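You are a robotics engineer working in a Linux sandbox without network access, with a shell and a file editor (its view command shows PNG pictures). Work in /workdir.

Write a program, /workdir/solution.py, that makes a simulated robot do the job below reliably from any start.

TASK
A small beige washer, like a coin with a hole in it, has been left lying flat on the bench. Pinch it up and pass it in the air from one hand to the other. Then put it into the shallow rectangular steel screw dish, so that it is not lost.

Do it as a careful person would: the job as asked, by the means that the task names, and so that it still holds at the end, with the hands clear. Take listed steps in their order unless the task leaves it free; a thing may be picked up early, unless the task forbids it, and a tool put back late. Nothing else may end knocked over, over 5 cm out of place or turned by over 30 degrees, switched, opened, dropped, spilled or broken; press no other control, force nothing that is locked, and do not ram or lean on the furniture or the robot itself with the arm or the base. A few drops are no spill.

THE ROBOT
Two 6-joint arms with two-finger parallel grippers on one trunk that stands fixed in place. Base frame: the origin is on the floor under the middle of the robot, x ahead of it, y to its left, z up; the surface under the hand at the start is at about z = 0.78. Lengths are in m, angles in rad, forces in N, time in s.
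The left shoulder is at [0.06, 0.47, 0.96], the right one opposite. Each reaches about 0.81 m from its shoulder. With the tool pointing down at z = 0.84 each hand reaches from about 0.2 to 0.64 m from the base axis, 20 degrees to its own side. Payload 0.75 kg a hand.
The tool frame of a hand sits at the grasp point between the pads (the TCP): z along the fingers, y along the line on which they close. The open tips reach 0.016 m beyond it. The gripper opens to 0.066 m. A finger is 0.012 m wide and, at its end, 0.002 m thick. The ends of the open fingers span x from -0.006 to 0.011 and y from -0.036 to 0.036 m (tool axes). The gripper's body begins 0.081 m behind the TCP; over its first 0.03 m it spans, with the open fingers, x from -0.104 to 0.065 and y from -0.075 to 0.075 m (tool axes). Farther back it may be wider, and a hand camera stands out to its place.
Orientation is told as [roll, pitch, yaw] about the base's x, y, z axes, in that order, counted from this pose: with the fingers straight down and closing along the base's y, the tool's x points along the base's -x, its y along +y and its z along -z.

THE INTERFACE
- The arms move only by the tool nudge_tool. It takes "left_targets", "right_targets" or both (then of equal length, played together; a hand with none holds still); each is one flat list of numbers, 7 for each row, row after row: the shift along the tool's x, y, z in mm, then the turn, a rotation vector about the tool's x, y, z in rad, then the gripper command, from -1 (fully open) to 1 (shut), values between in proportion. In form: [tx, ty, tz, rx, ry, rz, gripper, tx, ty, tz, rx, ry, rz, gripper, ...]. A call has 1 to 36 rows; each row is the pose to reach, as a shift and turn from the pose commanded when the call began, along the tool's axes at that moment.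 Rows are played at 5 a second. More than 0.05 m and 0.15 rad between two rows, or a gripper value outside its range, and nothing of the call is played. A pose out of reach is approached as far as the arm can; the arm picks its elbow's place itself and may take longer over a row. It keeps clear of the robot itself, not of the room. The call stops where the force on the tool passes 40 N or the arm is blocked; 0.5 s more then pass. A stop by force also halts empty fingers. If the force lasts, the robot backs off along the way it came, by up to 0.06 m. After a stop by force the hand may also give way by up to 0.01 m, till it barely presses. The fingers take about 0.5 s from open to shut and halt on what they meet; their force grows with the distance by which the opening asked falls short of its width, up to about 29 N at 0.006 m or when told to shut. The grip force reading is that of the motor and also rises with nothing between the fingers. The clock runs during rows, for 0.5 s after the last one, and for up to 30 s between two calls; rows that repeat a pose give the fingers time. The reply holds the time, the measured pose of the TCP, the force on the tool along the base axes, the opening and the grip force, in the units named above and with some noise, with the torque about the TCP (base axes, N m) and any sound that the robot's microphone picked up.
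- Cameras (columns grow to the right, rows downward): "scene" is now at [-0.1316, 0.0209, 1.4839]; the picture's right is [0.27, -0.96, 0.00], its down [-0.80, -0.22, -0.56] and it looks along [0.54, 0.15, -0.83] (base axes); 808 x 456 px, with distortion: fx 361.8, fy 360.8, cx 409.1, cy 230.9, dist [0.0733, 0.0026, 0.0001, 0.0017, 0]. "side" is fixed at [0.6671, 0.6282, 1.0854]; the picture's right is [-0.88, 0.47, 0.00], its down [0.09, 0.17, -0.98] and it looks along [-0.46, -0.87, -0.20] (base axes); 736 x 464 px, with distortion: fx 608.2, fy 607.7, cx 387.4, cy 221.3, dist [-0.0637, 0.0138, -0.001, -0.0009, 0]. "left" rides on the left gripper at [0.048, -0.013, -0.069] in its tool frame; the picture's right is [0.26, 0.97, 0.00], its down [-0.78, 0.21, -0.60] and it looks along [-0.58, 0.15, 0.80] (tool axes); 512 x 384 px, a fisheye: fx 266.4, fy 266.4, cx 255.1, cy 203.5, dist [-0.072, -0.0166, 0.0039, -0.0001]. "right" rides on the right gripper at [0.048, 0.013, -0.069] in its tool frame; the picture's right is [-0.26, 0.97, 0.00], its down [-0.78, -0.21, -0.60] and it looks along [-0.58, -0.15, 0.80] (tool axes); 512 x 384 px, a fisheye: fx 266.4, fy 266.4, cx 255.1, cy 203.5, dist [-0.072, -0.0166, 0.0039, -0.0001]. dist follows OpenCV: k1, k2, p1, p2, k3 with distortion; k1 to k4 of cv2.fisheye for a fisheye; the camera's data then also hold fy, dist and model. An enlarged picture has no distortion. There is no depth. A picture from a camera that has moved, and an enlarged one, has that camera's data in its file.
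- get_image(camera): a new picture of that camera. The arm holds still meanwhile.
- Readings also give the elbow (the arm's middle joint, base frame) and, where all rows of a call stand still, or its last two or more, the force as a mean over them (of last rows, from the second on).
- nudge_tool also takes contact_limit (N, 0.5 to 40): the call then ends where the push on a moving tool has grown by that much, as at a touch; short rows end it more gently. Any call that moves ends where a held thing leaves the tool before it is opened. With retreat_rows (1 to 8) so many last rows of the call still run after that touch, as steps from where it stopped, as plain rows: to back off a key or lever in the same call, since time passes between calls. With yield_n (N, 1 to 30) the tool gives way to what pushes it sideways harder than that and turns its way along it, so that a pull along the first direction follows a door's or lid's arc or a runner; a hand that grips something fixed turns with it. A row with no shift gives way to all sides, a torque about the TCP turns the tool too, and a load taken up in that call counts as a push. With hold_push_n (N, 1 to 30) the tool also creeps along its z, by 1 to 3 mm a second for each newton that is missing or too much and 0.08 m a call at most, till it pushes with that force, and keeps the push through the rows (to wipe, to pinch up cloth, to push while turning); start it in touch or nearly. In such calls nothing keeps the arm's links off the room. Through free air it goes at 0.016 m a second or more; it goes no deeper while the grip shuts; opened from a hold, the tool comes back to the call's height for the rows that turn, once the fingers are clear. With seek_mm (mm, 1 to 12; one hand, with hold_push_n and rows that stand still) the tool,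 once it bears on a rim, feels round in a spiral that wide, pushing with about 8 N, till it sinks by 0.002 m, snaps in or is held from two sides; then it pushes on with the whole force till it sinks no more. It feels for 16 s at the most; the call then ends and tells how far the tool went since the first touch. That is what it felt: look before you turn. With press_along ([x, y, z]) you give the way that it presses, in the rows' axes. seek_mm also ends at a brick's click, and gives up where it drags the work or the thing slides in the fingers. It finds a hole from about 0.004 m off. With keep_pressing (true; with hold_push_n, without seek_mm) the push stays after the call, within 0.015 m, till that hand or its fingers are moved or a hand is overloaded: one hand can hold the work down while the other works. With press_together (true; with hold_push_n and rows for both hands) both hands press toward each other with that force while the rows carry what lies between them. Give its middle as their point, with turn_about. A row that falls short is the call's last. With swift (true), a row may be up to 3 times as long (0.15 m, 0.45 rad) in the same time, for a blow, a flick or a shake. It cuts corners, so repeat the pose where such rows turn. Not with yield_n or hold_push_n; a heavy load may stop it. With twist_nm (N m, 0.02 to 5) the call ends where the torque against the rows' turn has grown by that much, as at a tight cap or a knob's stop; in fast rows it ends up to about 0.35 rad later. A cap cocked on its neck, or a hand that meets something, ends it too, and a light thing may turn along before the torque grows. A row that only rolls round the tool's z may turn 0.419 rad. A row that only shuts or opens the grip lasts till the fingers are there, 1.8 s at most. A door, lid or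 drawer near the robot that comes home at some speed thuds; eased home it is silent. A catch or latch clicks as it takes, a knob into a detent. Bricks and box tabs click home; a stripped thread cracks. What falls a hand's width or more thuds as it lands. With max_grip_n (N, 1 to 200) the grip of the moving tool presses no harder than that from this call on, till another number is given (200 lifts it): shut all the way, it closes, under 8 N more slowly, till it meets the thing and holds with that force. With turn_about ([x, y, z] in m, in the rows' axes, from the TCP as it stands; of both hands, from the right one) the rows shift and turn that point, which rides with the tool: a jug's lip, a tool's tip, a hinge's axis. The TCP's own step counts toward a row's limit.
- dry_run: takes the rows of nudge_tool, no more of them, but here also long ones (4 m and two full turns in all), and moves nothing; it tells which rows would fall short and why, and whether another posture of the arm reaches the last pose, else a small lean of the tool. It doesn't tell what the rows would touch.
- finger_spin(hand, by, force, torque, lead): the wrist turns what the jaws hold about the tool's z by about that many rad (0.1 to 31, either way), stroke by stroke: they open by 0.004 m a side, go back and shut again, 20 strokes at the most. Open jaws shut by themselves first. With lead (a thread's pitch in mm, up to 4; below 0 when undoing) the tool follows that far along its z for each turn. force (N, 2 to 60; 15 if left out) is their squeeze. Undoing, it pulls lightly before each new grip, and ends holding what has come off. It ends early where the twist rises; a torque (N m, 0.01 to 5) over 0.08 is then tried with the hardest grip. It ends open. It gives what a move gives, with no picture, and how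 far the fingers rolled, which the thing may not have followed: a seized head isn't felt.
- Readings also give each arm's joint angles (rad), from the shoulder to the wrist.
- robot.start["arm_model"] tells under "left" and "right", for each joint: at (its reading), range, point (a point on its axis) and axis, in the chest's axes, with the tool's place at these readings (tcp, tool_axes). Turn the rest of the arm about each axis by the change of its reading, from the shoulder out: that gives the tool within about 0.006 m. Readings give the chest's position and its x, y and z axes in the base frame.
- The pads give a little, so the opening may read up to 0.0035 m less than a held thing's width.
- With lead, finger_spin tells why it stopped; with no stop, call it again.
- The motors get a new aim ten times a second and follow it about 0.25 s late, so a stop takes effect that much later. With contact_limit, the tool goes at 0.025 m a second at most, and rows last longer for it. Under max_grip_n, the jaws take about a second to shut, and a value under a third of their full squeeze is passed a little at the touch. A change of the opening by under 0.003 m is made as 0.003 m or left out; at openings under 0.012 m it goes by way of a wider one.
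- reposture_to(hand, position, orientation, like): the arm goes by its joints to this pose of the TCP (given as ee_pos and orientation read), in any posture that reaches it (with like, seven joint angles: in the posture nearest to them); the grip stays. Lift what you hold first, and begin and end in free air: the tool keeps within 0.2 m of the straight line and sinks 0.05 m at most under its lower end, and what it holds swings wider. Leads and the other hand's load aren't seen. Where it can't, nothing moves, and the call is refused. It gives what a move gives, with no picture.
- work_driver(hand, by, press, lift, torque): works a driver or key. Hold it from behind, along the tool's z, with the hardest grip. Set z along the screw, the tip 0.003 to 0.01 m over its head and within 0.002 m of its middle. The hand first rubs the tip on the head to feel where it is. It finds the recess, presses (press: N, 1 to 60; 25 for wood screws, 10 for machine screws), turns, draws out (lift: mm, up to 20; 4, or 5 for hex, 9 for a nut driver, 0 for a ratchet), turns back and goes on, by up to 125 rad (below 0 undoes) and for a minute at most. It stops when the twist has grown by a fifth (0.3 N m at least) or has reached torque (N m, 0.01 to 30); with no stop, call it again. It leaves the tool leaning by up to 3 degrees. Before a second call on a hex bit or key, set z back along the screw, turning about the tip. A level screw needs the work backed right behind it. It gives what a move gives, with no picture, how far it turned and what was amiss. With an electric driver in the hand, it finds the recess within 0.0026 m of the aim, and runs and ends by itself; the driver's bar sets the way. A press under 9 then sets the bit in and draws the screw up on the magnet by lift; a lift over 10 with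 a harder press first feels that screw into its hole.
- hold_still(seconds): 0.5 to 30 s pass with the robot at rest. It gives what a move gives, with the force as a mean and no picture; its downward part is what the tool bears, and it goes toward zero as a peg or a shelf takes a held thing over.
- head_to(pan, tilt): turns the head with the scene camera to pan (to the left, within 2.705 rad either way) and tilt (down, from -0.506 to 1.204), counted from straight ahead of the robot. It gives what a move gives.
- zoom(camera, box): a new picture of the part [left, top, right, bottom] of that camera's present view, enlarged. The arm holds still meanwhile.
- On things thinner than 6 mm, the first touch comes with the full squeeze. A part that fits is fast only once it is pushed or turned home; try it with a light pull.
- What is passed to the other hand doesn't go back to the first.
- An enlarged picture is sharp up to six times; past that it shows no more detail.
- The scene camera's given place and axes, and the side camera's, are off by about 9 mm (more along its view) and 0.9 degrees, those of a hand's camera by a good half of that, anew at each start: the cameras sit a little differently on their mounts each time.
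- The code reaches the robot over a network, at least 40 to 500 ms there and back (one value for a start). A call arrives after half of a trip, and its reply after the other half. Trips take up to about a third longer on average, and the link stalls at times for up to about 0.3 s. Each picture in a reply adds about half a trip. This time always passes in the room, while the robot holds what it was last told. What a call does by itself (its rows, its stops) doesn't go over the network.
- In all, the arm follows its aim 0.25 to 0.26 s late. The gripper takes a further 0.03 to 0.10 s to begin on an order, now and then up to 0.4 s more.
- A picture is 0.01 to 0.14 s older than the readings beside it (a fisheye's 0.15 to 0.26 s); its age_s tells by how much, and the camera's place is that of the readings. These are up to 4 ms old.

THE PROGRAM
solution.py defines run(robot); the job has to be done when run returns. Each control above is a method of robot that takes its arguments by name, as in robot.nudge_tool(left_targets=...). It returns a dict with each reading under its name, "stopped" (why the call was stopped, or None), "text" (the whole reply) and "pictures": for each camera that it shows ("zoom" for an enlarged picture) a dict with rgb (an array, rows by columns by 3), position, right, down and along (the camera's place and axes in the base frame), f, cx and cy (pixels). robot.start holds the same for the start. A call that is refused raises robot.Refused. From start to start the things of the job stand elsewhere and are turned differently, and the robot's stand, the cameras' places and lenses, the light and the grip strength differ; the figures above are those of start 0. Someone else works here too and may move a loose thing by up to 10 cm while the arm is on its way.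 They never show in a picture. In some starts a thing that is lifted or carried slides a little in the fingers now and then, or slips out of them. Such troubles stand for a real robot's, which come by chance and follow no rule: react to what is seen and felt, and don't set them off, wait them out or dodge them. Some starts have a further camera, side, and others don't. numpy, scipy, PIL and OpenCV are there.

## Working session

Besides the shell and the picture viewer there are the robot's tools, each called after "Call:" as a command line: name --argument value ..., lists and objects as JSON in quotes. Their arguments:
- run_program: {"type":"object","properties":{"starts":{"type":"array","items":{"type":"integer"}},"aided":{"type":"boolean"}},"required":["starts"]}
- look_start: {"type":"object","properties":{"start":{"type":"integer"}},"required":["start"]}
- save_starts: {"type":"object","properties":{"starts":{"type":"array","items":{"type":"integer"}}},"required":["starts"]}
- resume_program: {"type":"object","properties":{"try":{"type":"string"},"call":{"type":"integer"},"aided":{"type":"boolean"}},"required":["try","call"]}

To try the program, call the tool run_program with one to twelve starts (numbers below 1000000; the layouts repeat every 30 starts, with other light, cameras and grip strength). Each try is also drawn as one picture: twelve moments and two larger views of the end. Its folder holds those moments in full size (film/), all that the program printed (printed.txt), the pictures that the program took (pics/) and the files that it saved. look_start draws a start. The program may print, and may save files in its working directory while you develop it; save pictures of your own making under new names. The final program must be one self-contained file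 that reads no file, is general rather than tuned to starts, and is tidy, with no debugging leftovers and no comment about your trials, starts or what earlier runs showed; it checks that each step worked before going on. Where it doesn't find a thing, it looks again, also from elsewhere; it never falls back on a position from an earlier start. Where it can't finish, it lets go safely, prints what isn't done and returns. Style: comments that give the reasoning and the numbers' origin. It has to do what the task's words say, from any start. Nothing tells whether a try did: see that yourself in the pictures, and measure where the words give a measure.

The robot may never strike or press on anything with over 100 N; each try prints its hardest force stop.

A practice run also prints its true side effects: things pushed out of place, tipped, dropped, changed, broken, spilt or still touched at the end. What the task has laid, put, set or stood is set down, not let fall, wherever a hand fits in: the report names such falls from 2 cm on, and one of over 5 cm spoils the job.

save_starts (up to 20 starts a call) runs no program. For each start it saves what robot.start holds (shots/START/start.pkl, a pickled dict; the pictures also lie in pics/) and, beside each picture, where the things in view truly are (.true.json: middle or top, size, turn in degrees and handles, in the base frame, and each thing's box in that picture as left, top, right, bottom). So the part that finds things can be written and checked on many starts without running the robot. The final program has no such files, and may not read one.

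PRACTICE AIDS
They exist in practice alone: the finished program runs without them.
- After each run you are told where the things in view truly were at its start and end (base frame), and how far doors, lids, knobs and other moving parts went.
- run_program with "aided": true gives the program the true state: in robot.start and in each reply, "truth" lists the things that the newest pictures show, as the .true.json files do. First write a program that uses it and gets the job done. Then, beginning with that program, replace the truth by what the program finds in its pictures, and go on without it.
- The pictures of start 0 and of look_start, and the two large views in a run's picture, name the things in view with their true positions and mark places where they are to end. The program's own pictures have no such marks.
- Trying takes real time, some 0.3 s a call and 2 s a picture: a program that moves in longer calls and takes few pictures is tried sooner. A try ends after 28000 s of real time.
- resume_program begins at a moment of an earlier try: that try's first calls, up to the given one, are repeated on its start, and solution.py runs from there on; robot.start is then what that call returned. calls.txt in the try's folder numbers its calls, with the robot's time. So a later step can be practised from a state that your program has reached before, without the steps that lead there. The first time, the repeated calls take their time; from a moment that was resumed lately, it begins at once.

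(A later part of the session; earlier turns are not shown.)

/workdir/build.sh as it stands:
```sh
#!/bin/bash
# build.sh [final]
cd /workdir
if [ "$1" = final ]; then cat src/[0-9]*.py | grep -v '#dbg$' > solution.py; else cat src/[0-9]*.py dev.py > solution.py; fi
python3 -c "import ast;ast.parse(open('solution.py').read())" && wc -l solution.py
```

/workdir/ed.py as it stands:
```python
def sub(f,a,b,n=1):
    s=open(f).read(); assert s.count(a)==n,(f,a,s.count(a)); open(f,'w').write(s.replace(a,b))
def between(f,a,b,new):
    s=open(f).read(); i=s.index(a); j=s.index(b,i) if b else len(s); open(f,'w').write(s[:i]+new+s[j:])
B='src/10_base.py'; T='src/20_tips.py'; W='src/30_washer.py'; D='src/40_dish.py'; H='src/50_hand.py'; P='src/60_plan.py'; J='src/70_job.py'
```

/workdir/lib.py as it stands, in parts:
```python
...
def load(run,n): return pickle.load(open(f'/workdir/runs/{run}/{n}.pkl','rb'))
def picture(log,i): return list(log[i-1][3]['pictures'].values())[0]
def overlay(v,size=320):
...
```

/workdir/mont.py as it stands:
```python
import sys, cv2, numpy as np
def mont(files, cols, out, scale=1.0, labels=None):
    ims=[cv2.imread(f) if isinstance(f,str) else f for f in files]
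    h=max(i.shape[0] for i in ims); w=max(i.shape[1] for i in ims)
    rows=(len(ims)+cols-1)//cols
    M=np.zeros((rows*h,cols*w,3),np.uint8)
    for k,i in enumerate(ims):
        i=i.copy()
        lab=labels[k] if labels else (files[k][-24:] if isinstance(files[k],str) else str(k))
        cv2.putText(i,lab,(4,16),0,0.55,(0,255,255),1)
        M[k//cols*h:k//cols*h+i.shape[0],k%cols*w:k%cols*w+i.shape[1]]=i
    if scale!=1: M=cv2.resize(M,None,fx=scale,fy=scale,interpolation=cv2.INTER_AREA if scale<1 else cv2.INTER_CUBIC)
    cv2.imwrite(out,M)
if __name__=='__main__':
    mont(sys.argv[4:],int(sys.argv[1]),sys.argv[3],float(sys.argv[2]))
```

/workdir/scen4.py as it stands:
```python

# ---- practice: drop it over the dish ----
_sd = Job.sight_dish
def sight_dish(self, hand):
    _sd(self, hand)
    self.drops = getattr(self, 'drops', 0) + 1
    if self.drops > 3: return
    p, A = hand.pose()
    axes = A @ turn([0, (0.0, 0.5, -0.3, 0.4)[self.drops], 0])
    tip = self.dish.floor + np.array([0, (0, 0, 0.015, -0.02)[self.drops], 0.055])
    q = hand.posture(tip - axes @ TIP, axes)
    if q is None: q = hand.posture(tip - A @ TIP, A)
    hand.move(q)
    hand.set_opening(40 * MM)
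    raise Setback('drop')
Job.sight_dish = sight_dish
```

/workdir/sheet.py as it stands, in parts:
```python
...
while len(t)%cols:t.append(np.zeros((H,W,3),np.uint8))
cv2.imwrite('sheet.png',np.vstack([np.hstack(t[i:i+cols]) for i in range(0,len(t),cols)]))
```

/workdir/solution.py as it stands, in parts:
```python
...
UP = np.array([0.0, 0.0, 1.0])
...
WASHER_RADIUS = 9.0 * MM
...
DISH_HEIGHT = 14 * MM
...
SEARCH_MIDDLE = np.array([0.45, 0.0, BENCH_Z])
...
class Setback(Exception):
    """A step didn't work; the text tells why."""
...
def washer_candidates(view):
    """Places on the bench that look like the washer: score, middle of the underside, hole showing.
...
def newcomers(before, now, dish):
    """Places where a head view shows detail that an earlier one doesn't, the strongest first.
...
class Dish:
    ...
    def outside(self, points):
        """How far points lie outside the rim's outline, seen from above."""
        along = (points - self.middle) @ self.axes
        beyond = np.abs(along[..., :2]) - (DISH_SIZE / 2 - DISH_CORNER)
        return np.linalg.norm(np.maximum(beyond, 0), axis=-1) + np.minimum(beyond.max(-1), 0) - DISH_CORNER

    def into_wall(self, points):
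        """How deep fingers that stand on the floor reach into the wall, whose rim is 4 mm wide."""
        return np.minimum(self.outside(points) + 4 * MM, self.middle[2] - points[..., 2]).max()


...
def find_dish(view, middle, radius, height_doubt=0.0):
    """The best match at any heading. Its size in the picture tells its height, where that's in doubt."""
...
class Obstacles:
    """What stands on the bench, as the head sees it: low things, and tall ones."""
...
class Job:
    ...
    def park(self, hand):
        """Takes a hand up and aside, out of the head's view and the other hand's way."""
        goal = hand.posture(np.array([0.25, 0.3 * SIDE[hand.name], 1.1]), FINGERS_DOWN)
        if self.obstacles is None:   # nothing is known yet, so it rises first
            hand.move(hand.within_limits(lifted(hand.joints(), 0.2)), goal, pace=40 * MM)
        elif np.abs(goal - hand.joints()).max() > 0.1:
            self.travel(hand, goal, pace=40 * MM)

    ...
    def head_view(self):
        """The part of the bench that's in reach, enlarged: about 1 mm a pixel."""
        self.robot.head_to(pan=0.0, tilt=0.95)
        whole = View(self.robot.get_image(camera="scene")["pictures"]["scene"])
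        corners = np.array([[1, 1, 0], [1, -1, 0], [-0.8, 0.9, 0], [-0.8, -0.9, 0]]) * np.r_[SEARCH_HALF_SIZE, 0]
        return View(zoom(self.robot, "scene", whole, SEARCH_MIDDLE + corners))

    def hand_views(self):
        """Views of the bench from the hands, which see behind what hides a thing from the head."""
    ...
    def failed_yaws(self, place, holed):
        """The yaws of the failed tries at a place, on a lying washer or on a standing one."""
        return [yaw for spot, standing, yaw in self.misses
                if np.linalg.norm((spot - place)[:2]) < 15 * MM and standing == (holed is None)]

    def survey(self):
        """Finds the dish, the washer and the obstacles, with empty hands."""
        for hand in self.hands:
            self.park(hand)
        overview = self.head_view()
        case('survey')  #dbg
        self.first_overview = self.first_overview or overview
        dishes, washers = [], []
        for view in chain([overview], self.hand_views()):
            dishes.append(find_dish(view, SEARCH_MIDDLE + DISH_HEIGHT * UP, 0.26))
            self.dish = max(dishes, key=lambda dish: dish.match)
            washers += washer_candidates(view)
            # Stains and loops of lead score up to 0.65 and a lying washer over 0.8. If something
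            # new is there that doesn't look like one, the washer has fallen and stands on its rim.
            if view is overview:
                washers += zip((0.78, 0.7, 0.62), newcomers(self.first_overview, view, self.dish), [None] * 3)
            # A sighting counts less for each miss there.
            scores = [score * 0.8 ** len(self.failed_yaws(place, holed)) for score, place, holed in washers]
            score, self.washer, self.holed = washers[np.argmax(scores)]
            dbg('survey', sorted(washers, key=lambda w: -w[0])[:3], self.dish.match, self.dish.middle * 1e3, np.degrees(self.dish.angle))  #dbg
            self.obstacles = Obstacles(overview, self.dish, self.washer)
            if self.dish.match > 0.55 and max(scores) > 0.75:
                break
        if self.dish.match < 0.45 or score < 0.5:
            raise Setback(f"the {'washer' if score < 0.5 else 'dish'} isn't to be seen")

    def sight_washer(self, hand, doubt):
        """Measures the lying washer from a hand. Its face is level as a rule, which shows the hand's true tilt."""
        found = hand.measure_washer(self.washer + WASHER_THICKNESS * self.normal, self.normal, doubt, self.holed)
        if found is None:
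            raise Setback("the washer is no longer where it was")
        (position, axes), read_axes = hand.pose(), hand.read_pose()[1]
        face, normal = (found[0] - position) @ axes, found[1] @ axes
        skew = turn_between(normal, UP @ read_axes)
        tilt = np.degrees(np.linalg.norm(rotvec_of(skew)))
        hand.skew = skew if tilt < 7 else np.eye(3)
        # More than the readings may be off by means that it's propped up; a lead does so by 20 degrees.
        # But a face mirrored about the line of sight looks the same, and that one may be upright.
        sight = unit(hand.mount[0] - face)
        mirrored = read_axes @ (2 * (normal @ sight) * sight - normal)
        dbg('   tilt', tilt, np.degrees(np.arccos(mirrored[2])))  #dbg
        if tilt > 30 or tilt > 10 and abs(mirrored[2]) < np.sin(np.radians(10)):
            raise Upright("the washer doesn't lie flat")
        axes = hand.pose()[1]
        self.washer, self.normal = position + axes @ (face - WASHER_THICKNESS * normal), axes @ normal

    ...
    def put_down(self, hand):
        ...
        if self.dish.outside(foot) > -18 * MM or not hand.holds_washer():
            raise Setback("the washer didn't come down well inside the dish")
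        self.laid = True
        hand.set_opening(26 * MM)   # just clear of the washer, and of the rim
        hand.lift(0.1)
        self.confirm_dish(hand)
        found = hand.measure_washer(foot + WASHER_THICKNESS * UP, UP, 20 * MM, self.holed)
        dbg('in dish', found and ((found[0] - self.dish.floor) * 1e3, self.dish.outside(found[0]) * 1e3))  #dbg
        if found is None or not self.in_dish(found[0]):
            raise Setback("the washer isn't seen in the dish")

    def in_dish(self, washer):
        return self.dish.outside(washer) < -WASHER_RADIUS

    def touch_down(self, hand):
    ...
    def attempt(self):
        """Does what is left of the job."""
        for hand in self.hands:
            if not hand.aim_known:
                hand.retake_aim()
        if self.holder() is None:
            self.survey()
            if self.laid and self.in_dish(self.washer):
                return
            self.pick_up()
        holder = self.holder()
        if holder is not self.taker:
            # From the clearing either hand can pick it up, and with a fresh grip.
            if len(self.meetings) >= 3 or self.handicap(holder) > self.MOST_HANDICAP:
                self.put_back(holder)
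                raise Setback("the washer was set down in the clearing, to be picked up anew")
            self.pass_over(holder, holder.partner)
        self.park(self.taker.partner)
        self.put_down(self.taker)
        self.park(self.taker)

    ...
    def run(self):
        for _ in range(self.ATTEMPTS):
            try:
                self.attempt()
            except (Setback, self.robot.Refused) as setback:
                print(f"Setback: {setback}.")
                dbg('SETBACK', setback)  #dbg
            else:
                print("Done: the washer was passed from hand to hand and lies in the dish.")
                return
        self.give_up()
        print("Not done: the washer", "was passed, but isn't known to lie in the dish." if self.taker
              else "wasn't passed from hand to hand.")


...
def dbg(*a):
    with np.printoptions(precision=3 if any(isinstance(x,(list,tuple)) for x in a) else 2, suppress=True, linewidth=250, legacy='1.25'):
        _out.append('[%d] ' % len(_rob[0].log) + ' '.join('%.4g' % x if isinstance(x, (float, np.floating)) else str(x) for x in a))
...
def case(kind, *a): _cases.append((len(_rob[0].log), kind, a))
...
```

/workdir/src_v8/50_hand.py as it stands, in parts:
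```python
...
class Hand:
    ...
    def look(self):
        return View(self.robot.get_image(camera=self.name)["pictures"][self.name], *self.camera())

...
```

Call:
run_program --starts '[0,25]'

```text
start 0: the program ran to its end; ended at 150 s after 77 calls; force stops 0; side effects: none; picture: runs/034_start0/film.png
truly, at the start (base frame, m): washer middle [0.36, 0.011, 0.781], turned 112.0 degrees; screw dish top [0.49, 0.0, 0.783], turned -90.0 degrees; fan rotor middle [0.397, -0.26, 0.885], turned to -0.0 degrees (shut 0.0, open 360.0); scorched fuse middle [0.321, -0.13, 0.783], turned -60.0 degrees; battery middle [0.3, -0.062, 0.787], turned 5.0 degrees; fume fan switch middle [0.359, -0.215, 0.802], turned to -12.0 degrees (shut -12.0, open 12.0); fume fan middle [0.4, -0.26, 0.867], turned -90.0 degrees; battery middle [0.3, 0.012, 0.787], turned -10.0 degrees; black test lead middle [0.349, 0.189, 0.789]; screw dish middle [0.49, 0.0, 0.787], turned -90.0 degrees; red test lead middle [0.317, 0.319, 0.793]; bench power supply switch middle [0.564, -0.224, 0.814], turned to -12.0 degrees (shut -12.0, open 12.0); black meter plug middle [0.338, 0.358, 0.812], turned -84.0 degrees; red meter plug middle [0.351, 0.359, 0.812], turned -84.0 degrees; fume fan plug middle [0.44, -0.403, 0.88], turned 180.0 degrees; voltage dial middle [0.556, -0.278, 0.813], turned to 0.0 degrees (shut 0.0, open 270.0)
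truly, at the end (base frame, m): washer middle [0.476, 0.004, 0.785], turned 46.0 degrees; screw dish top [0.49, 0.0, 0.783], turned -90.0 degrees; fan rotor middle [0.397, -0.26, 0.885], turned to -0.0 degrees (shut 0.0, open 360.0); black meter plug middle [0.338, 0.358, 0.812], turned -84.0 degrees; fume fan plug middle [0.44, -0.403, 0.88], turned 180.0 degrees; fume fan middle [0.4, -0.26, 0.867], turned -90.0 degrees; red meter plug middle [0.351, 0.359, 0.812], turned -84.0 degrees; red test lead middle [0.317, 0.319, 0.793]; multimeter dial middle [0.381, 0.388, 0.81], turned to 0.0 degrees (shut 0.0, open 324.0); fume fan switch middle [0.359, -0.215, 0.802], turned to -12.0 degrees (shut -12.0, open 12.0); red test probe middle [0.391, 0.435, 0.81], turned -91.0 degrees; black test lead middle [0.349, 0.189, 0.789]; multimeter middle [0.386, 0.389, 0.794], turned -84.0 degrees; fume fan cord middle [0.429, -0.37, 0.802]; scorched fuse middle [0.321, -0.13, 0.783], turned -60.0 degrees; fork terminal middle [0.46, 0.292, 0.785], turned -90.0 degrees
truly, parts that move: fan rotor turns from 0 (shut) to 360 (open) degrees: -0 at the start, -0 to -0 on the way, -0 at the end; fume fan switch turns from -12 (shut) to 12 (open) degrees: -12 at the start, -12 to -12 on the way, -12 at the end; bench power supply switch turns from -12 (shut) to 12 (open) degrees: -12 at the start, -12 to -12 on the way, -12 at the end; voltage dial turns from 0 (shut) to 270 (open) degrees: 0 at the start, 0 to 0 on the way, 0 at the end; multimeter dial turns from 0 (shut) to 324 (open) degrees: 0 at the start, 0 to 0 on the way, 0 at the end; soldering station switch turns from -12 (shut) to 12 (open) degrees: -12 at the start, -12 to -12 on the way, -12 at the end
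Setback: the washer is no longer where it was.
tip height 0.08750278686987667
Setback: drop.
Done: the washer was passed from hand to hand and lies in the dish.

start 25: the program ran to its end; ended at 173 s after 86 calls; force stops 0; side effects: none; picture: runs/034_start25/film.png
truly, at the start (base frame, m): washer middle [0.513, 0.08, 0.781], turned -99.0 degrees; screw dish top [0.54, 0.0, 0.783], turned -90.0 degrees; fan rotor middle [0.447, -0.26, 0.885], turned to -0.0 degrees (shut 0.0, open 360.0); fume fan middle [0.45, -0.26, 0.867], turned -90.0 degrees; fume fan switch middle [0.409, -0.215, 0.802], turned to -12.0 degrees (shut -12.0, open 12.0); scorched fuse middle [0.371, -0.13, 0.783], turned -60.0 degrees; battery middle [0.35, -0.062, 0.787], turned 5.0 degrees; black test lead middle [0.399, 0.189, 0.789]; red test lead middle [0.367, 0.319, 0.793]; black meter plug middle [0.388, 0.358, 0.812], turned -84.0 degrees; red meter plug middle [0.401, 0.359, 0.812], turned -84.0 degrees; battery middle [0.35, 0.012, 0.787], turned -10.0 degrees; multimeter dial middle [0.431, 0.388, 0.81], turned to 0.0 degrees (shut 0.0, open 324.0); fume fan plug middle [0.49, -0.403, 0.88], turned 180.0 degrees; fork terminal middle [0.51, 0.292, 0.785], turned -90.0 degrees; multimeter middle [0.436, 0.389, 0.794], turned -84.0 degrees
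truly, at the end (base frame, m): washer middle [0.537, -0.001, 0.785], turned -122.0 degrees; screw dish top [0.54, 0.0, 0.783], turned -90.0 degrees; fan rotor middle [0.447, -0.26, 0.885], turned to -0.0 degrees (shut 0.0, open 360.0); black meter plug middle [0.388, 0.358, 0.812], turned -84.0 degrees; red meter plug middle [0.401, 0.359, 0.812], turned -84.0 degrees; red test lead middle [0.367, 0.319, 0.793]; fume fan middle [0.45, -0.26, 0.867], turned -90.0 degrees; fume fan plug middle [0.49, -0.403, 0.88], turned 180.0 degrees; fume fan switch middle [0.409, -0.215, 0.802], turned to -12.0 degrees (shut -12.0, open 12.0); multimeter dial middle [0.431, 0.388, 0.81], turned to 0.0 degrees (shut 0.0, open 324.0); black test lead middle [0.399, 0.189, 0.789]; red test probe middle [0.441, 0.435, 0.81], turned -91.0 degrees; multimeter middle [0.436, 0.389, 0.794], turned -84.0 degrees; scorched fuse middle [0.371, -0.13, 0.783], turned -60.0 degrees; fume fan cord middle [0.479, -0.37, 0.802]; battery middle [0.35, -0.062, 0.787], turned 5.0 degrees
truly, parts that move: fan rotor turns from 0 (shut) to 360 (open) degrees: -0 at the start, -0 to -0 on the way, -0 at the end; fume fan switch turns from -12 (shut) to 12 (open) degrees: -12 at the start, -12 to -12 on the way, -12 at the end; multimeter dial turns from 0 (shut) to 324 (open) degrees: 0 at the start, 0 to 0 on the way, 0 at the end; bench power supply switch turns from -12 (shut) to 12 (open) degrees: -12 at the start, -12 to -12 on the way, -12 at the end; lighter lever slides from 0 (shut) to 3 (open) mm: -0 at the start, -0 to -0 on the way, -0 at the end; soldering station switch turns from -12 (shut) to 12 (open) degrees: -12 at the start, -12 to -12 on the way, -12 at the end; temperature dial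 turns from 0 (shut) to 270 (open) degrees: 0 at the start, 0 to 0 on the way, 0 at the end
Setback: the left arm didn't finish its move (stopped in row 18 (left hand): the held thing left the tool; the commanded pose is now the measured one).
tip height 0.08376815885836242
Setback: drop.
Done: the washer was passed from hand to hand and lies in the dish.
```

```bash
cd /workdir && cat > sheet2.py <<'E'
from lib import *
run=sys.argv[1]; L=load(run,'log'); cols=5; W=280; H=210; t=[]
for n in map(int,sys.argv[2:]):
    k=n
    while not L[k-1][3].get('pictures') or L[k-1][0] not in('zoom','get_image'): k-=1
    im=picture(L,k)['rgb'][...,::-1]
    if L[k-1][2].get('camera')=='scene':
        h,w=im.shape[:2]; im=im[int(.25*h):int(.7*h),int(.42*w):int(.75*w)]
    s=min(W/im.shape[1],H/im.shape[0]);im=cv2.resize(np.ascontiguousarray(im),None,fx=s,fy=s,interpolation=cv2.INTER_AREA)
    c=np.zeros((H,W,3),np.uint8);c[:im.shape[0],:im.shape[1]]=im[:H,:W]
    cv2.putText(c,str(k),(3,16),0,0.55,(0,255,255),1);t.append(c)
while len(t)%cols:t.append(np.zeros((H,W,3),np.uint8))
cv2.imwrite('sheet.png',np.vstack([np.hstack(t[i:i+cols]) for i in range(0,len(t),cols)]))
E
python3 sheet2.py 033_start15 167 172 176 189 212 216 220 222 227 250 258 287 312 320 345 392 415 420 433 453; grep -n "standing\|tilt\|beside" runs/033_start15/dbg.txt | cut -c1-150 | tail -52
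```

```text
230:[97]    tilt 3.739 29.45
238:[99]    tilt 1.774 12.3
246:[101]    tilt 1.937 20.9
257:[106]    tilt 2.005 21.69
269:[121]    standing 0.3797 [428.  11. 789.] [0. 1. 0.]
272:[123]    standing 0.473 [440. -12. 789.] [-0.92  0.38  0.  ]
274:[125]    standing 0.535 [441.  -13.5 789. ] [0.99 0.13 0.  ]
280:[131] beside [20.7   3.18  4.74]
298:[145]    tilt 3.284 18.65
306:[147]    tilt 1.603 20.29
314:[149]    tilt 1.597 24.45
323:[152]    tilt 1.802 26.24
347:[170]    standing 0.4999 [482.  -60.5 789. ] [1. 0. 0.]
350:[172]    standing 0.4701 [478.5 -62.5 789. ] [1. 0. 0.]
352:[174]    standing 0.4478 [479.5 -64.  789. ] [1. 0. 0.]
359:[181] beside [17.78  3.21  1.91]
397:[212]    tilt 5.397 49.68
405:[214]    tilt 5.634 57.18
413:[216]    tilt 5.557 63.91
423:[220]    tilt 5.946 79.05
468:[250]    tilt 2.176 54.89
476:[252]    tilt 1.916 37.4
484:[254]    tilt 4.88 10.21
494:[258]    tilt 4.74 12
503:[260]    tilt 4.541 11.96
513:[264]    tilt 4.381 12.05
522:[266]    tilt 4.764 11.03
530:[268]    tilt 5.325 12.14
539:[270]    tilt 5.014 10.4
547:[272]    tilt 4.447 11.66
556:[274]    tilt 5.165 9.745
568:[280]    tilt 5.413 10.34
577:[282]    tilt 5.579 9.041
578:[282] SETBACK the fingertips didn't come down beside the washer
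608:[311]    standing 0.2918 [497.5 -54.  789. ] [-0.92  0.38  0.  ]
611:[313]    standing 0.3198 [494. -41. 789.] [0.5  0.87 0.  ]
613:[315]    standing 0.3503 [495.5 -45.  789. ] [0.38 0.92 0.  ]
645:[343]    standing 0.364 [485.5 -70.5 789. ] [1. 0. 0.]
648:[345]    standing 0.2108 [477.  -36.5 789. ] [0.97 0.26 0.  ]
649:[345] SETBACK the washer isn't seen standing on its rim
728:[415]    standing 0.3714 [ 482.5 -110.   789. ] [-0.97  0.26  0.  ]
731:[417]    standing 0.3903 [ 487. -109.  789.] [-0.92  0.38  0.  ]
733:[419]    standing 0.368 [ 487.5 -116.5  789. ] [-0.92  0.38  0.  ]
739:[425] beside [18.63 -1.18  4.24]
749:[436]    standing 0.3224 [494.5 -55.  789. ] [0.87 0.5  0.  ]
752:[438]    standing 0.4251 [484.5 -42.  789. ] [0.97 0.26 0.  ]
754:[440]    standing 0.3783 [481.5 -33.  789. ] [0.97 0.26 0.  ]
759:[445] beside [13.06 -1.26 12.04]
791:[476]    standing 0.4113 [502. -53. 789.] [-0.99  0.13  0.  ]
794:[478]    standing 0.3265 [485.5 -29.  789. ] [0.97 0.26 0.  ]
796:[480]    standing 0.09073 [483. -32. 789.] [1. 0. 0.]
797:[480] SETBACK the washer isn't seen standing on its rim
```

View /workdir/sheet.png

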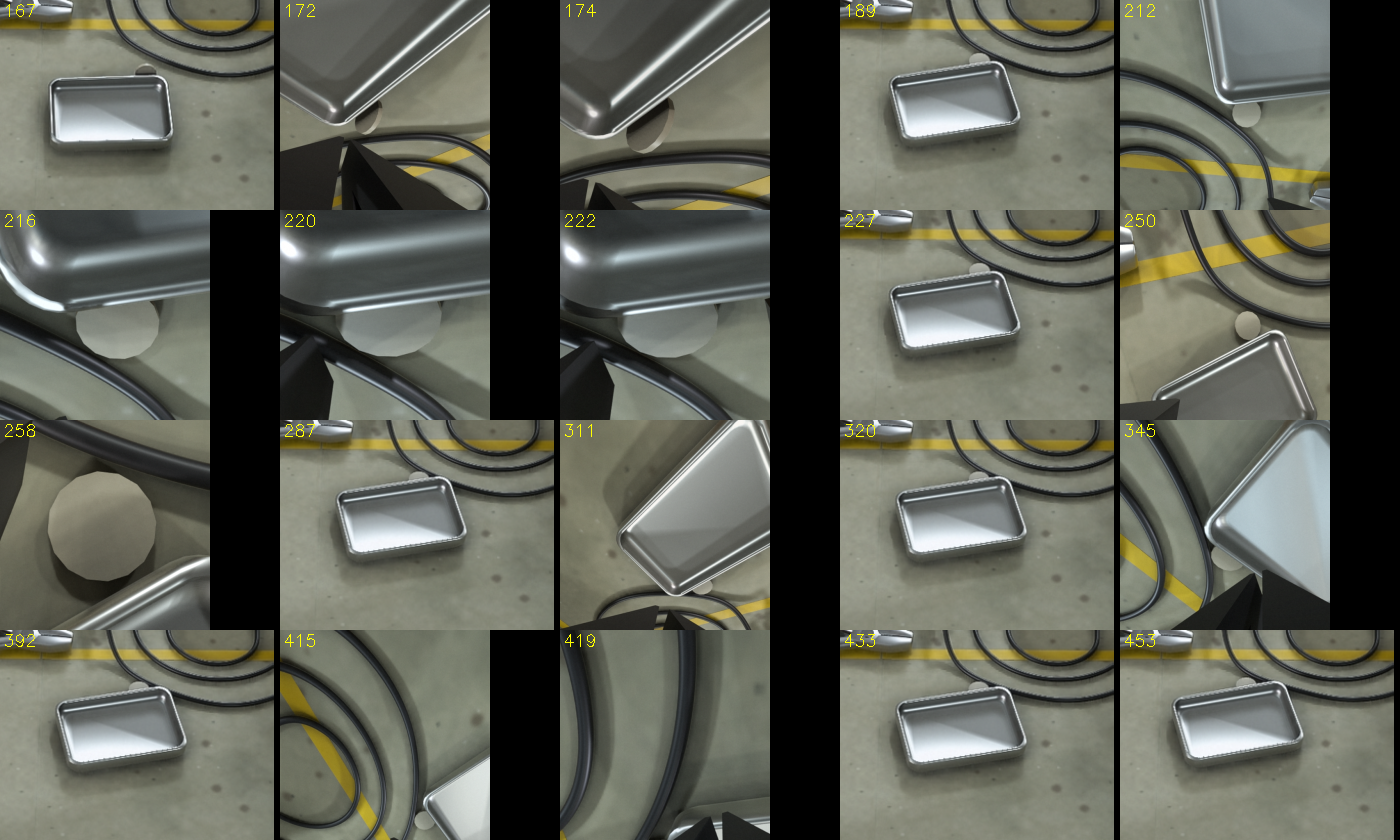

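```bash
cd /workdir && cat > e7.py <<'E'
from ed import *
sub(D, '''    def into_wall(self, points):
''', '''    def holds(self, washer):
        return self.outside(washer) < -WASHER_RADIUS

    def into_wall(self, points):
''')
between(J, '    def survey(self):', '    def sight_washer', '''    def survey(self):
        """Finds the dish, the washer and the obstacles, with empty hands. Returns whether it lies in the dish."""
        for hand in self.hands:
            self.park(hand)
        overview = self.head_view()
        case('survey')  #dbg
        self.first_overview = self.first_overview or overview
        dishes, washers, in_dish = [], [], False
        for view in chain([overview], self.hand_views()):
            dish, lying = find_dish(view, SEARCH_MIDDLE + DISH_HEIGHT * UP, 0.26), washer_candidates(view)
            dishes.append(dish)
            washers += lying
            # Stains and loops of lead score up to 0.65 and a lying washer over 0.75. If something
            # new is there that doesn't look like one, the washer has fallen and stands on its rim.
            if view is overview:
                washers += zip((0.76, 0.7, 0.62), newcomers(self.first_overview, view, dish), [None] * 3)
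            in_dish |= dish.match > 0.55 and any(score > 0.75 and dish.holds(place) for score, place, _ in lying)
            # A sighting counts less for each miss there.
            scores = [score * 0.8 ** len(self.failed_yaws(place, holed)) for score, place, holed in washers]
            score, self.washer, self.holed = washers[np.argmax(scores)]
            self.dish = max(dishes, key=lambda dish: dish.match)
            dbg('survey', sorted(washers, key=lambda w: -w[0])[:3], self.dish.match, self.dish.middle * 1e3, np.degrees(self.dish.angle))  #dbg
            self.obstacles = Obstacles(overview, self.dish, self.washer)
            if self.dish.match > 0.55 and max(scores) > 0.75:
                break
        if self.dish.match < 0.45 or score < 0.5:
            raise Setback(f"the {'washer' if score < 0.5 else 'dish'} isn't to be seen")
        return in_dish

'''.replace('(0.76, 0.7', '(0.78, 0.7'))
sub(J, '''        if found is None or not self.in_dish(found[0]):
            raise Setback("the washer isn't seen in the dish")

    def in_dish(self, washer):
        return self.dish.outside(washer) < -WASHER_RADIUS
''', '''        if found is None or not self.dish.holds(found[0]):
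            raise Setback("the washer isn't seen in the dish")
''')
sub(J, '''            self.survey()
            if self.laid and self.in_dish(self.washer):
                return
''', '''            in_dish = self.survey()
            # If it slipped into the dish, it's picked up again to be set down. But by the wall
            # the fingers may not get at it, and more tries would only shove the dish about.
            if in_dish and self.taker and (self.laid or len(self.misses) >= 2):
                return
''')
sub(J, '''                print("Done: the washer was passed from hand to hand and lies in the dish.")
                return
''', '''                print("The washer was passed from hand to hand and lies in the dish.")
                if not self.laid:
                    print("Not done: setting it down. It slipped in, and couldn't be picked up again.")
                return
''')
E
python3 e7.py; ./build.sh final; awk 'length>120 {print FILENAME": "FNR": "length}' solution.py; grep -n "in_dish" solution.py; ./build.sh; cat scen4.py >> solution.py
```

```text
1537 solution.py
1145:        dishes, washers, in_dish = [], [], False
1154:            in_dish |= dish.match > 0.55 and any(score > 0.75 and dish.holds(place) for score, place, _ in lying)
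1164:        return in_dish
1494:            in_dish = self.survey()
1497:            if in_dish and self.taker and (self.laid or len(self.misses) >= 2):
1603 solution.py
```

Call:
run_program --starts '[0,16,2]'

```text
start 0: the program ran to its end; ended at 473 s after 253 calls; force stops 0; side effects: none; picture: runs/035_start0/film.png
truly, at the start (base frame, m): washer middle [0.36, 0.011, 0.781], turned 112.0 degrees; screw dish top [0.49, 0.0, 0.783], turned -90.0 degrees; fan rotor middle [0.397, -0.26, 0.885], turned to -0.0 degrees (shut 0.0, open 360.0); scorched fuse middle [0.321, -0.13, 0.783], turned -60.0 degrees; battery middle [0.3, -0.062, 0.787], turned 5.0 degrees; fume fan switch middle [0.359, -0.215, 0.802], turned to -12.0 degrees (shut -12.0, open 12.0); fume fan middle [0.4, -0.26, 0.867], turned -90.0 degrees; battery middle [0.3, 0.012, 0.787], turned -10.0 degrees; black test lead middle [0.349, 0.189, 0.789]; screw dish middle [0.49, 0.0, 0.787], turned -90.0 degrees; red test lead middle [0.317, 0.319, 0.793]; bench power supply switch middle [0.564, -0.224, 0.814], turned to -12.0 degrees (shut -12.0, open 12.0); black meter plug middle [0.338, 0.358, 0.812], turned -84.0 degrees; red meter plug middle [0.351, 0.359, 0.812], turned -84.0 degrees; fume fan plug middle [0.44, -0.403, 0.88], turned 180.0 degrees; voltage dial middle [0.556, -0.278, 0.813], turned to 0.0 degrees (shut 0.0, open 270.0)
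truly, at the end (base frame, m): washer middle [0.48, 0.037, 0.785], turned -65.0 degrees; screw dish top [0.478, 0.02, 0.783], turned -86.0 degrees; fan rotor middle [0.397, -0.26, 0.885], turned to -0.0 degrees (shut 0.0, open 360.0); black meter plug middle [0.338, 0.358, 0.812], turned -84.0 degrees; red meter plug middle [0.351, 0.359, 0.812], turned -84.0 degrees; fume fan plug middle [0.44, -0.403, 0.88], turned 180.0 degrees; fume fan middle [0.4, -0.26, 0.867], turned -90.0 degrees; red test lead middle [0.317, 0.319, 0.793]; multimeter dial middle [0.381, 0.388, 0.81], turned to 0.0 degrees (shut 0.0, open 324.0); fume fan switch middle [0.359, -0.215, 0.802], turned to -12.0 degrees (shut -12.0, open 12.0); black test lead middle [0.349, 0.189, 0.789]; red test probe middle [0.391, 0.435, 0.81], turned -91.0 degrees; multimeter middle [0.386, 0.389, 0.794], turned -84.0 degrees; fume fan cord middle [0.429, -0.37, 0.802]; scorched fuse middle [0.321, -0.13, 0.783], turned -60.0 degrees; fork terminal middle [0.46, 0.292, 0.785], turned -90.0 degrees
truly, parts that move: fan rotor turns from 0 (shut) to 360 (open) degrees: -0 at the start, -0 to -0 on the way, -0 at the end; fume fan switch turns from -12 (shut) to 12 (open) degrees: -12 at the start, -12 to -12 on the way, -12 at the end; bench power supply switch turns from -12 (shut) to 12 (open) degrees: -12 at the start, -12 to -12 on the way, -12 at the end; voltage dial turns from 0 (shut) to 270 (open) degrees: 0 at the start, 0 to 0 on the way, 0 at the end; multimeter dial turns from 0 (shut) to 324 (open) degrees: 0 at the start, 0 to 0 on the way, 0 at the end; soldering station switch turns from -12 (shut) to 12 (open) degrees: -12 at the start, -12 to -12 on the way, -12 at the end; lighter lever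 slides from 0 (shut) to 3 (open) mm: -0 at the start, -0 to -0 on the way, -0 at the end
Setback: drop.
Setback: the washer isn't seen standing on its rim.
Setback: drop.
Setback: the washer stood on its rim, and has been pushed over.
Setback: the washer stood on its rim, and has been pushed over.
Setback: the right arm can't reach where it has to go.
Setback: drop.
Setback: the washer is no longer where it was.
The washer was passed from hand to hand and lies in the dish.

start 16: the program ran to its end; ended at 522 s after 293 calls; force stops 0; side effects: none; picture: runs/035_start16/film.png
truly, at the start (base frame, m): washer middle [0.341, 0.112, 0.781], turned 100.0 degrees; screw dish top [0.49, 0.05, 0.783], turned -90.0 degrees; fan rotor middle [0.397, -0.21, 0.885], turned to -0.0 degrees (shut 0.0, open 360.0); fume fan middle [0.4, -0.21, 0.867], turned -90.0 degrees; fume fan switch middle [0.359, -0.165, 0.802], turned to -12.0 degrees (shut -12.0, open 12.0); scorched fuse middle [0.321, -0.08, 0.783], turned -60.0 degrees; battery middle [0.3, -0.012, 0.787], turned 5.0 degrees; battery middle [0.3, 0.062, 0.787], turned -10.0 degrees; fume fan plug middle [0.44, -0.353, 0.88], turned 180.0 degrees; black test lead middle [0.349, 0.239, 0.789]; bench power supply switch middle [0.564, -0.174, 0.814], turned to -12.0 degrees (shut -12.0, open 12.0); black meter plug middle [0.338, 0.408, 0.812], turned -84.0 degrees; screw dish middle [0.49, 0.05, 0.787], turned -90.0 degrees; red meter plug middle [0.351, 0.409, 0.812], turned -84.0 degrees; red test lead middle [0.317, 0.369, 0.793]; fume fan cord middle [0.429, -0.32, 0.802]
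truly, at the end (base frame, m): washer middle [0.494, 0.054, 0.785], turned 118.0 degrees; screw dish top [0.493, 0.056, 0.783], turned -90.0 degrees; fan rotor middle [0.397, -0.21, 0.885], turned to -0.0 degrees (shut 0.0, open 360.0); fume fan plug middle [0.44, -0.353, 0.88], turned 180.0 degrees; black meter plug middle [0.338, 0.408, 0.812], turned -84.0 degrees; red meter plug middle [0.351, 0.409, 0.812], turned -84.0 degrees; red test lead middle [0.317, 0.369, 0.793]; black test lead middle [0.349, 0.239, 0.789]; fume fan middle [0.4, -0.21, 0.867], turned -90.0 degrees; multimeter dial middle [0.381, 0.438, 0.81], turned to 0.0 degrees (shut 0.0, open 324.0); multimeter middle [0.386, 0.439, 0.794], turned -84.0 degrees; fume fan switch middle [0.359, -0.165, 0.802], turned to -12.0 degrees (shut -12.0, open 12.0); red test probe middle [0.391, 0.485, 0.81], turned -91.0 degrees; fume fan cord middle [0.429, -0.32, 0.802]; fork terminal middle [0.46, 0.342, 0.785], turned -90.0 degrees; battery middle [0.3, 0.062, 0.787], turned -10.0 degrees
truly, parts that move: fan rotor turns from 0 (shut) to 360 (open) degrees: -0 at the start, -0 to -0 on the way, -0 at the end; fume fan switch turns from -12 (shut) to 12 (open) degrees: -12 at the start, -12 to -12 on the way, -12 at the end; bench power supply switch turns from -12 (shut) to 12 (open) degrees: -12 at the start, -12 to -12 on the way, -12 at the end; voltage dial turns from 0 (shut) to 270 (open) degrees: 0 at the start, 0 to 0 on the way, 0 at the end; multimeter dial turns from 0 (shut) to 324 (open) degrees: 0 at the start, 0 to 0 on the way, 0 at the end; soldering station switch turns from -12 (shut) to 12 (open) degrees: -12 at the start, -12 to -12 on the way, -12 at the end; temperature dial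 turns from 0 (shut) to 270 (open) degrees: 0 at the start, 0 to 0 on the way, 0 at the end
Setback: the right arm didn't finish its move (stopped in row 22 (right hand): the held thing left the tool; the commanded pose is now the measured one).
Setback: the right arm didn't finish its move (stopped in row 18 (right hand): the held thing left the tool; the commanded pose is now the measured one).
Setback: the right arm didn't finish its move (stopped in row 17 (right hand): the held thing left the tool; the commanded pose is now the measured one).
Setback: drop.
Setback: the left arm didn't finish its move (stopped in row 22 (left hand): the held thing left the tool; the commanded pose is now the measured one).
Setback: the washer stood on its rim, and has been pushed over.
Setback: drop.
Setback: drop.
The washer was passed from hand to hand and lies in the dish.

start 2: the program ran to its end; ended at 328 s after 161 calls; force stops 0; side effects: none; picture: runs/035_start2/film.png
truly, at the start (base frame, m): washer middle [0.379, 0.011, 0.781], turned -48.0 degrees; screw dish top [0.49, 0.0, 0.783], turned -90.0 degrees; fan rotor middle [0.397, -0.26, 0.885], turned to -0.0 degrees (shut 0.0, open 360.0); scorched fuse middle [0.321, -0.13, 0.783], turned -60.0 degrees; battery middle [0.3, -0.062, 0.787], turned 5.0 degrees; fume fan switch middle [0.359, -0.215, 0.802], turned to -12.0 degrees (shut -12.0, open 12.0); fume fan middle [0.4, -0.26, 0.867], turned -90.0 degrees; battery middle [0.3, 0.012, 0.787], turned -10.0 degrees; screw dish middle [0.49, 0.0, 0.787], turned -90.0 degrees; bench power supply switch middle [0.564, -0.224, 0.814], turned to -12.0 degrees (shut -12.0, open 12.0); fume fan plug middle [0.44, -0.403, 0.88],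 turned 180.0 degrees; black test lead middle [0.349, 0.189, 0.789]; voltage dial middle [0.556, -0.278, 0.813], turned to 0.0 degrees (shut 0.0, open 270.0); fume fan cord middle [0.429, -0.37, 0.802]; soldering iron cord middle [0.623, -0.081, 0.785]; red test lead middle [0.317, 0.319, 0.793]
truly, at the end (base frame, m): washer middle [0.506, 0.029, 0.785], turned -169.0 degrees; screw dish top [0.492, 0.0, 0.783], turned -89.0 degrees; fan rotor middle [0.397, -0.26, 0.885], turned to -0.0 degrees (shut 0.0, open 360.0); black meter plug middle [0.338, 0.358, 0.812], turned -84.0 degrees; red meter plug middle [0.351, 0.359, 0.812], turned -84.0 degrees; fume fan middle [0.4, -0.26, 0.867], turned -90.0 degrees; fume fan plug middle [0.44, -0.403, 0.88], turned 180.0 degrees; red test lead middle [0.317, 0.319, 0.793]; multimeter dial middle [0.381, 0.388, 0.81], turned to 0.0 degrees (shut 0.0, open 324.0); fume fan switch middle [0.359, -0.215, 0.802], turned to -12.0 degrees (shut -12.0, open 12.0); red test probe middle [0.391, 0.435, 0.81], turned -91.0 degrees; multimeter middle [0.386, 0.389, 0.794], turned -84.0 degrees; black test lead middle [0.349, 0.189, 0.789]; fume fan cord middle [0.429, -0.37, 0.802]; scorched fuse middle [0.321, -0.13, 0.783], turned -60.0 degrees; fork terminal middle [0.46, 0.292, 0.785], turned -90.0 degrees
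truly, parts that move: fan rotor turns from 0 (shut) to 360 (open) degrees: -0 at the start, -0 to -0 on the way, -0 at the end; fume fan switch turns from -12 (shut) to 12 (open) degrees: -12 at the start, -12 to -12 on the way, -12 at the end; bench power supply switch turns from -12 (shut) to 12 (open) degrees: -12 at the start, -12 to -12 on the way, -12 at the end; voltage dial turns from 0 (shut) to 270 (open) degrees: 0 at the start, 0 to 0 on the way, 0 at the end; multimeter dial turns from 0 (shut) to 324 (open) degrees: 0 at the start, 0 to 0 on the way, 0 at the end; soldering station switch turns from -12 (shut) to 12 (open) degrees: -12 at the start, -12 to -12 on the way, -12 at the end
Setback: drop.
Setback: the washer isn't seen standing on its rim.
Setback: drop.
Setback: the fingertips didn't come down beside the washer.
Setback: the right arm can't reach where it has to go.
The washer was passed from hand to hand and lies in the dish.
Not done: setting it down. It slipped in, and couldn't be picked up again.
```

```bash
cd /workdir && ./brief.sh 035; grep -n "survey\|standing \|plans\|SETBACK" runs/035_start0/dbg.txt | sed 's/array//g; s/\(\.[0-9][0-9][0-9]\)[0-9]*/\1/g' | cut -c1-210
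```

```text
== runs/035_start0
5:S1.29/0.47 0.78 27:L[ 0.9 -0.1 1. ] 0 48:M[-1.5 -1.2 0.8] 50:M[-0.7 -3.7 0.2] 52:M[ 0.5 1.5 -0.9] D0.88 67:SETBACK drop 71:S0.78/0.62 0.77 75:SETBACK the washer isn't seen standing on its rim 79:S0.78/0.59 0.78 82:S0.95/0.78 0.92 94:L[ 0.0 -0.3 0.6] 20 D0.78 104:SETBACK drop 108:S0.78/0.46 0.79 124:SETBACK the washer stood on its rim, and has been pushed over 129:S0.78/0.70 0.80 145:SETBACK the washer stood on its rim, and has been pushed over 150:S0.78/0.73 0.78 153:SETBACK the right arm can't reach where it has to go 157:S0.81/0.78 0.79 166:L[-1.3 -0.8 -0.3] 15 186:M[-0.0 -0.2 -0.4] D0.84 201:SETBACK drop 205:S1.17/0.78 0.78 212:SETBACK the washer is no longer where it was 217:S1.13/0.78 0.79 230:L[0.0 0.2 0.5] 25 D0.80 d0.51 d0.49 down-23 d0.54
== runs/035_start16
5:S1.67/0.55 0.89 25:L[2.0 0.6 0.4] -25 31:L[-2.5 -0.6 0.5] -25 37:L[0.2 0.3 0.5] -25 44:STOP stopped in row 22 (right hand): the held thing left the tool; the 44:SETBACK the right arm didn't finish its move (stopped in row 22 (right 45:retake left True [ 0.1 23.8 0.6 0.0 0.5 -2. ] 46:retake right True [ 0.0 57.4 0.7 -2.9 4.5 0. ] 50:S1.65/0.78 0.89 63:L[-0.4 0.3 0.4] -25 71:STOP stopped in row 18 (right hand): the held thing left the tool; the 71:SETBACK the right arm didn't finish its move (stopped in row 18 (right 72:retake left True [ 0.9 21.0 0.1 -0.8 0.7 0. ] 73:retake right True [ 0.6 52.1 5.7 0.2 -1.8 -0. ] 78:S1.84/0.78 0.89 89:L[0.5 0.9 0.3] -30 98:STOP stopped in row 17 (right hand): the held thing left the tool; the 98:SETBACK the right arm didn't finish its move (stopped in row 17 (right 99:retake left True [-1.9 22.2 0.5 1.2 1.5 0. ] 100:retake right True [-0.0 52.1 1.9 -2.9 -0.5 0. ] 104:S1.32/0.78 0.89 115:L[-0.5 0.8 0.3] -20 137:M[ 2.2 -0.6 0.3] 139:M[ 0.2 -1.1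 -0.7] D0.94 153:SETBACK drop 157:S0.88/0.78 0.89 168:L[0.9 1.0 0.3] 10 175:STOP stopped in row 22 (left hand): the held thing left the tool; the  175:SETBACK the left arm didn't finish its move (stopped in row 22 (left h 176:retake left True [-0.5 47.0 3.7 -0.1 -4.5 -0. ] 177:retake right True [ 0.0 23.1 1.0 0.0 0.0 2. ] 181:S0.78/0.70 0.89 199:SETBACK the washer stood on its rim, and has been pushed over 204:S1.54/0.78 0.89 216:L[-0.3 0.5 0.6] -20 D0.96 226:SETBACK drop 230:S1.36/0.78 0.88 243:L[ 0.9 -0.0 1.0] 10 D0.92 254:SETBACK drop 258:S1.53/0.78 0.90 271:L[-0.9 -1.4 0.6] -20 D0.96 d0.73 d0.57 down-34 d0.83
== runs/035_start2
5:S1.12/0.46 0.69 28:L[0.7 0.0 0.8] 5 48:M[ 1.4 -0.2 0.4 ] 50:M[ 0.9 -0.3 -1.3] D0.91 65:SETBACK drop 69:S0.78/0.70 0.69 73:SETBACK the washer isn't seen standing on its rim 77:S0.78/0.61 0.68 80:S0.84/0.78 0.83 94:L[1.9 0.8 0.3] 15 D0.87 104:SETBACK drop 108:S0.93/0.78 0.63 121:L[ 0.1 -0.6 -4.6] -20 128:L[ 1.5 0.4 -5.6] -20 135:L[ 1.6 -0.8 -3.7] -20 140:L[ 3.3 -0.8 -5.7] -20 146:L[ 1.1 -1.4 -3.0] -20 148:SETBACK the fingertips didn't come down beside the washer 153:S0.89/0.78 0.63 157:SETBACK the right arm can't reach where it has to go 161:S0.98/0.78 0.64
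4:[5] survey [(1.286, ([0.356, 0.01 , 0.78 ]), True), (0.468, ([0.608, 0.054, 0.78 ]), False), (0.453, ([ 0.57 , -0.014,  0.78 ]), False)] 0.780 [483.   -1.5 794. ] 90
5:[5] plans [(0.324, 'left', ([165.,   0.])), (0.575, 'right', ([195.,   5.]))]
146:[67] SETBACK drop
150:[71] survey [(0.78, ([0.465, 0.002, 0.78 ]), None), (0.624, ([0.479, 0.003, 0.78 ]), False), (0.488, ([0.608, 0.054, 0.78 ]), False)] 0.773 [483.   -1.5 794. ] 90
153:[75]    standing 0.250 [513.5 -37.  789. ] [-0.97  0.26  0.  ]
154:[75] SETBACK the washer isn't seen standing on its rim
158:[79] survey [(0.78, ([0.465, 0.001, 0.78 ]), None), (0.585, ([0.479, 0.002, 0.78 ]), False), (0.453, ([0.608, 0.054, 0.78 ]), False)] 0.775 [483.   -1.5 794. ] 90
161:[82] survey [(0.954, ([ 0.488, -0.001,  0.78 ]), False), (0.78, ([0.465, 0.001, 0.78 ]), None), (0.609, ([ 0.495, -0.066,  0.78 ]), True)] 0.921 [495.  -3. 794.] 87
242:[104] SETBACK drop
246:[108] survey [(0.78, ([0.496, 0.058, 0.78 ]), None), (0.458, ([0.608, 0.054, 0.78 ]), False), (0.450, ([ 0.52, -0.04,  0.78]), False)] 0.788 [484.5  -1.5 794. ] 90
249:[111]    standing 0.297 [461.   39.5 789. ] [-0.99  0.13  0.  ]
252:[113]    standing 0.302 [472.   31.5 789. ] [0.38 0.92 0.  ]
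254:[115]    standing 0.293 [478.5  30.5 789. ] [0.38 0.92 0.  ]
261:[124] SETBACK the washer stood on its rim, and has been pushed over
266:[129] survey [(0.78, ([0.514, 0.059, 0.78 ]), None), (0.7, ([ 0.463, -0.005,  0.78 ]), None), (0.488, ([ 0.57 , -0.013,  0.78 ]), False)] 0.796 [469.5   6.  794. ] 91
269:[132]    standing 0.453 [513.5  59.  789. ] [0.13 0.99 0.  ]
272:[134]    standing 0.399 [507.5  55.  789. ] [0. 1. 0.]
274:[136]    standing 0.404 [510.  55. 789.] [0. 1. 0.]
281:[145] SETBACK the washer stood on its rim, and has been pushed over
286:[150] survey [(0.78, ([0.491, 0.081, 0.78 ]), None), (0.732, ([0.504, 0.085, 0.78 ]), False), (0.7, ([0.465, 0.003, 0.78 ]), None)] 0.781 [472.5  16.5 794. ] 95
289:[153]    standing 0.449 [502.5  79.5 789. ] [0.87 0.5  0.  ]
290:[153] SETBACK the right arm can't reach where it has to go
294:[157] survey [(0.806, ([0.504, 0.085, 0.78 ]), False), (0.78, ([0.491, 0.082, 0.78 ]), None), (0.7, ([0.465, 0.003, 0.78 ]), None)] 0.789 [472.5  16.5 794. ] 95
295:[157] plans [(2.267, 'left', ([90., 15.])), (30.714, 'right', ([ 30., -40.]))]
438:[201] SETBACK drop
442:[205] survey [(1.166, ([0.467, 0.004, 0.78 ]), True), (0.78, ([0.462, 0.004, 0.78 ]), None), (0.465, ([0.607, 0.054, 0.78 ]), False)] 0.782 [472.5  16.5 794. ] 94
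467:[212] SETBACK the washer is no longer where it was
472:[217] survey [(1.129, ([0.475, 0.033, 0.78 ]), True), (0.78, ([0.469, 0.032, 0.78 ]), None), (0.507, ([0.608, 0.085, 0.78 ]), False)] 0.789 [472.5  16.5 794. ] 94
```

```bash
cd /workdir && grep -h "standing 0\." runs/02[6-9]*/dbg.txt runs/03*/dbg.txt | awk '{print $3}' | sort -n | awk '{printf "%.2f ", $1}'; echo; for f in runs/03[1-5]*/dbg.txt; do echo $f $(grep "standing 0\.\|SETBACK.*\(stood\|standing\)" $f | awk '{ if ($2=="standing") printf "%.2f ", $3; else printf "%s| ", ($5=="stood"?"push":"none") }'); done; cat t_st9.py | head -30
```

```text
0.03 0.09 0.16 0.20 0.21 0.21 0.24 0.25 0.26 0.29 0.29 0.30 0.30 0.30 0.32 0.32 0.33 0.33 0.35 0.35 0.35 0.36 0.36 0.36 0.37 0.37 0.37 0.37 0.38 0.38 0.38 0.38 0.38 0.39 0.40 0.40 0.40 0.41 0.41 0.41 0.41 0.41 0.42 0.42 0.42 0.43 0.43 0.44 0.45 0.45 0.45 0.46 0.46 0.46 0.47 0.47 0.47 0.48 0.48 0.50 0.50 0.50 0.51 0.51 0.51 0.51 0.52 0.52 0.52 0.52 0.52 0.53 0.53 0.53 0.53 0.53 0.54 0.54 0.55 0.55 0.56 0.56 0.57 0.57 0.58 0.58 0.59 0.59 0.60 0.60 0.60 0.61 0.62 0.64 0.65 0.67 0.69 0.69 0.69 0.70 0.71 0.72 0.72 0.73 0.75 0.77 0.77 0.78 
runs/031_start102/dbg.txt
runs/031_start103/dbg.txt 0.46 0.46 0.38 push| 0.51 0.41 0.41 push|
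runs/031_start104/dbg.txt
runs/031_start106/dbg.txt
runs/032_start0/dbg.txt 0.44
runs/032_start15/dbg.txt 0.72 0.53 0.53 push| 0.52 0.52 0.52 push|
runs/032_start16/dbg.txt 0.36 0.41 0.30 push|
runs/032_start2/dbg.txt
runs/033_start0/dbg.txt 0.41 0.26 none| 0.42 0.54
runs/033_start15/dbg.txt 0.38 0.47 0.54 push| 0.50 0.47 0.45 push| 0.29 0.32 0.35 0.36 0.21 none| 0.37 0.39 0.37 push| 0.32 0.43 0.38 push| 0.41 0.33 0.09 none|
runs/033_start25/dbg.txt
runs/034_start0/dbg.txt
runs/034_start25/dbg.txt
runs/035_start0/dbg.txt 0.25 none| 0.30 0.30 0.29 push| 0.45 0.40 0.40 push| 0.45
runs/035_start16/dbg.txt 0.77 0.55 0.57 push|
runs/035_start2/dbg.txt 0.20 none| 0.48
exec(open('t_st2.py').read().split('def show')[0])
bench=Plan(View(pic(R,'108_right')),SEARCH_MIDDLE,np.eye(3),SEARCH_HALF_SIZE,3*MM)
ims=[];lab=[];S=[]
for ng,v,m,d,r,l in C:
    find_standing(v,m,d,bench if l.endswith('zoom') else None); mm,ang,s=DEBUG['standing']; S.append(s)
    if ng and s<0.28 or not ng and d<0.04 and s>0.4: continue
    im=np.ascontiguousarray(v.picture['rgb'][...,::-1]).copy(); t_=np.linspace(0,6.28,24)[:,None]
    u=v.project(mm); k=int(20*MM*v.focal[0]/np.linalg.norm(mm-v.position)); im=cv2.resize(cv2.getRectSubPix(im,(2*k,2*k),(float(u[0]),float(u[1]))),(110,110),interpolation=cv2.INTER_AREA)
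    for sd,col in((-1,(0,0,255)),(1,(255,0,0))):
        for p in v.project(mm+WASHER_RADIUS*(np.cos(t_)*heading(ang+np.pi/2)+np.sin(t_)*UP)+sd*1.5*MM*heading(ang)):
            x,y=np.clip(np.round((p-u+k)*55/k),0,109).astype(int); im[y,x]=col
    ims.append(im); lab.append('%s%.2f'%('N'*ng,s))
S=np.array(S); N=np.array([c[0] for c in C]); print([(C[i][5],round(float(S[i]),2)) for i in np.argsort(S+9*N)[:5]],'neg',np.sort(S[N])[::-1][:15])
mont(ims,12,'v/a.png',1,lab)
```

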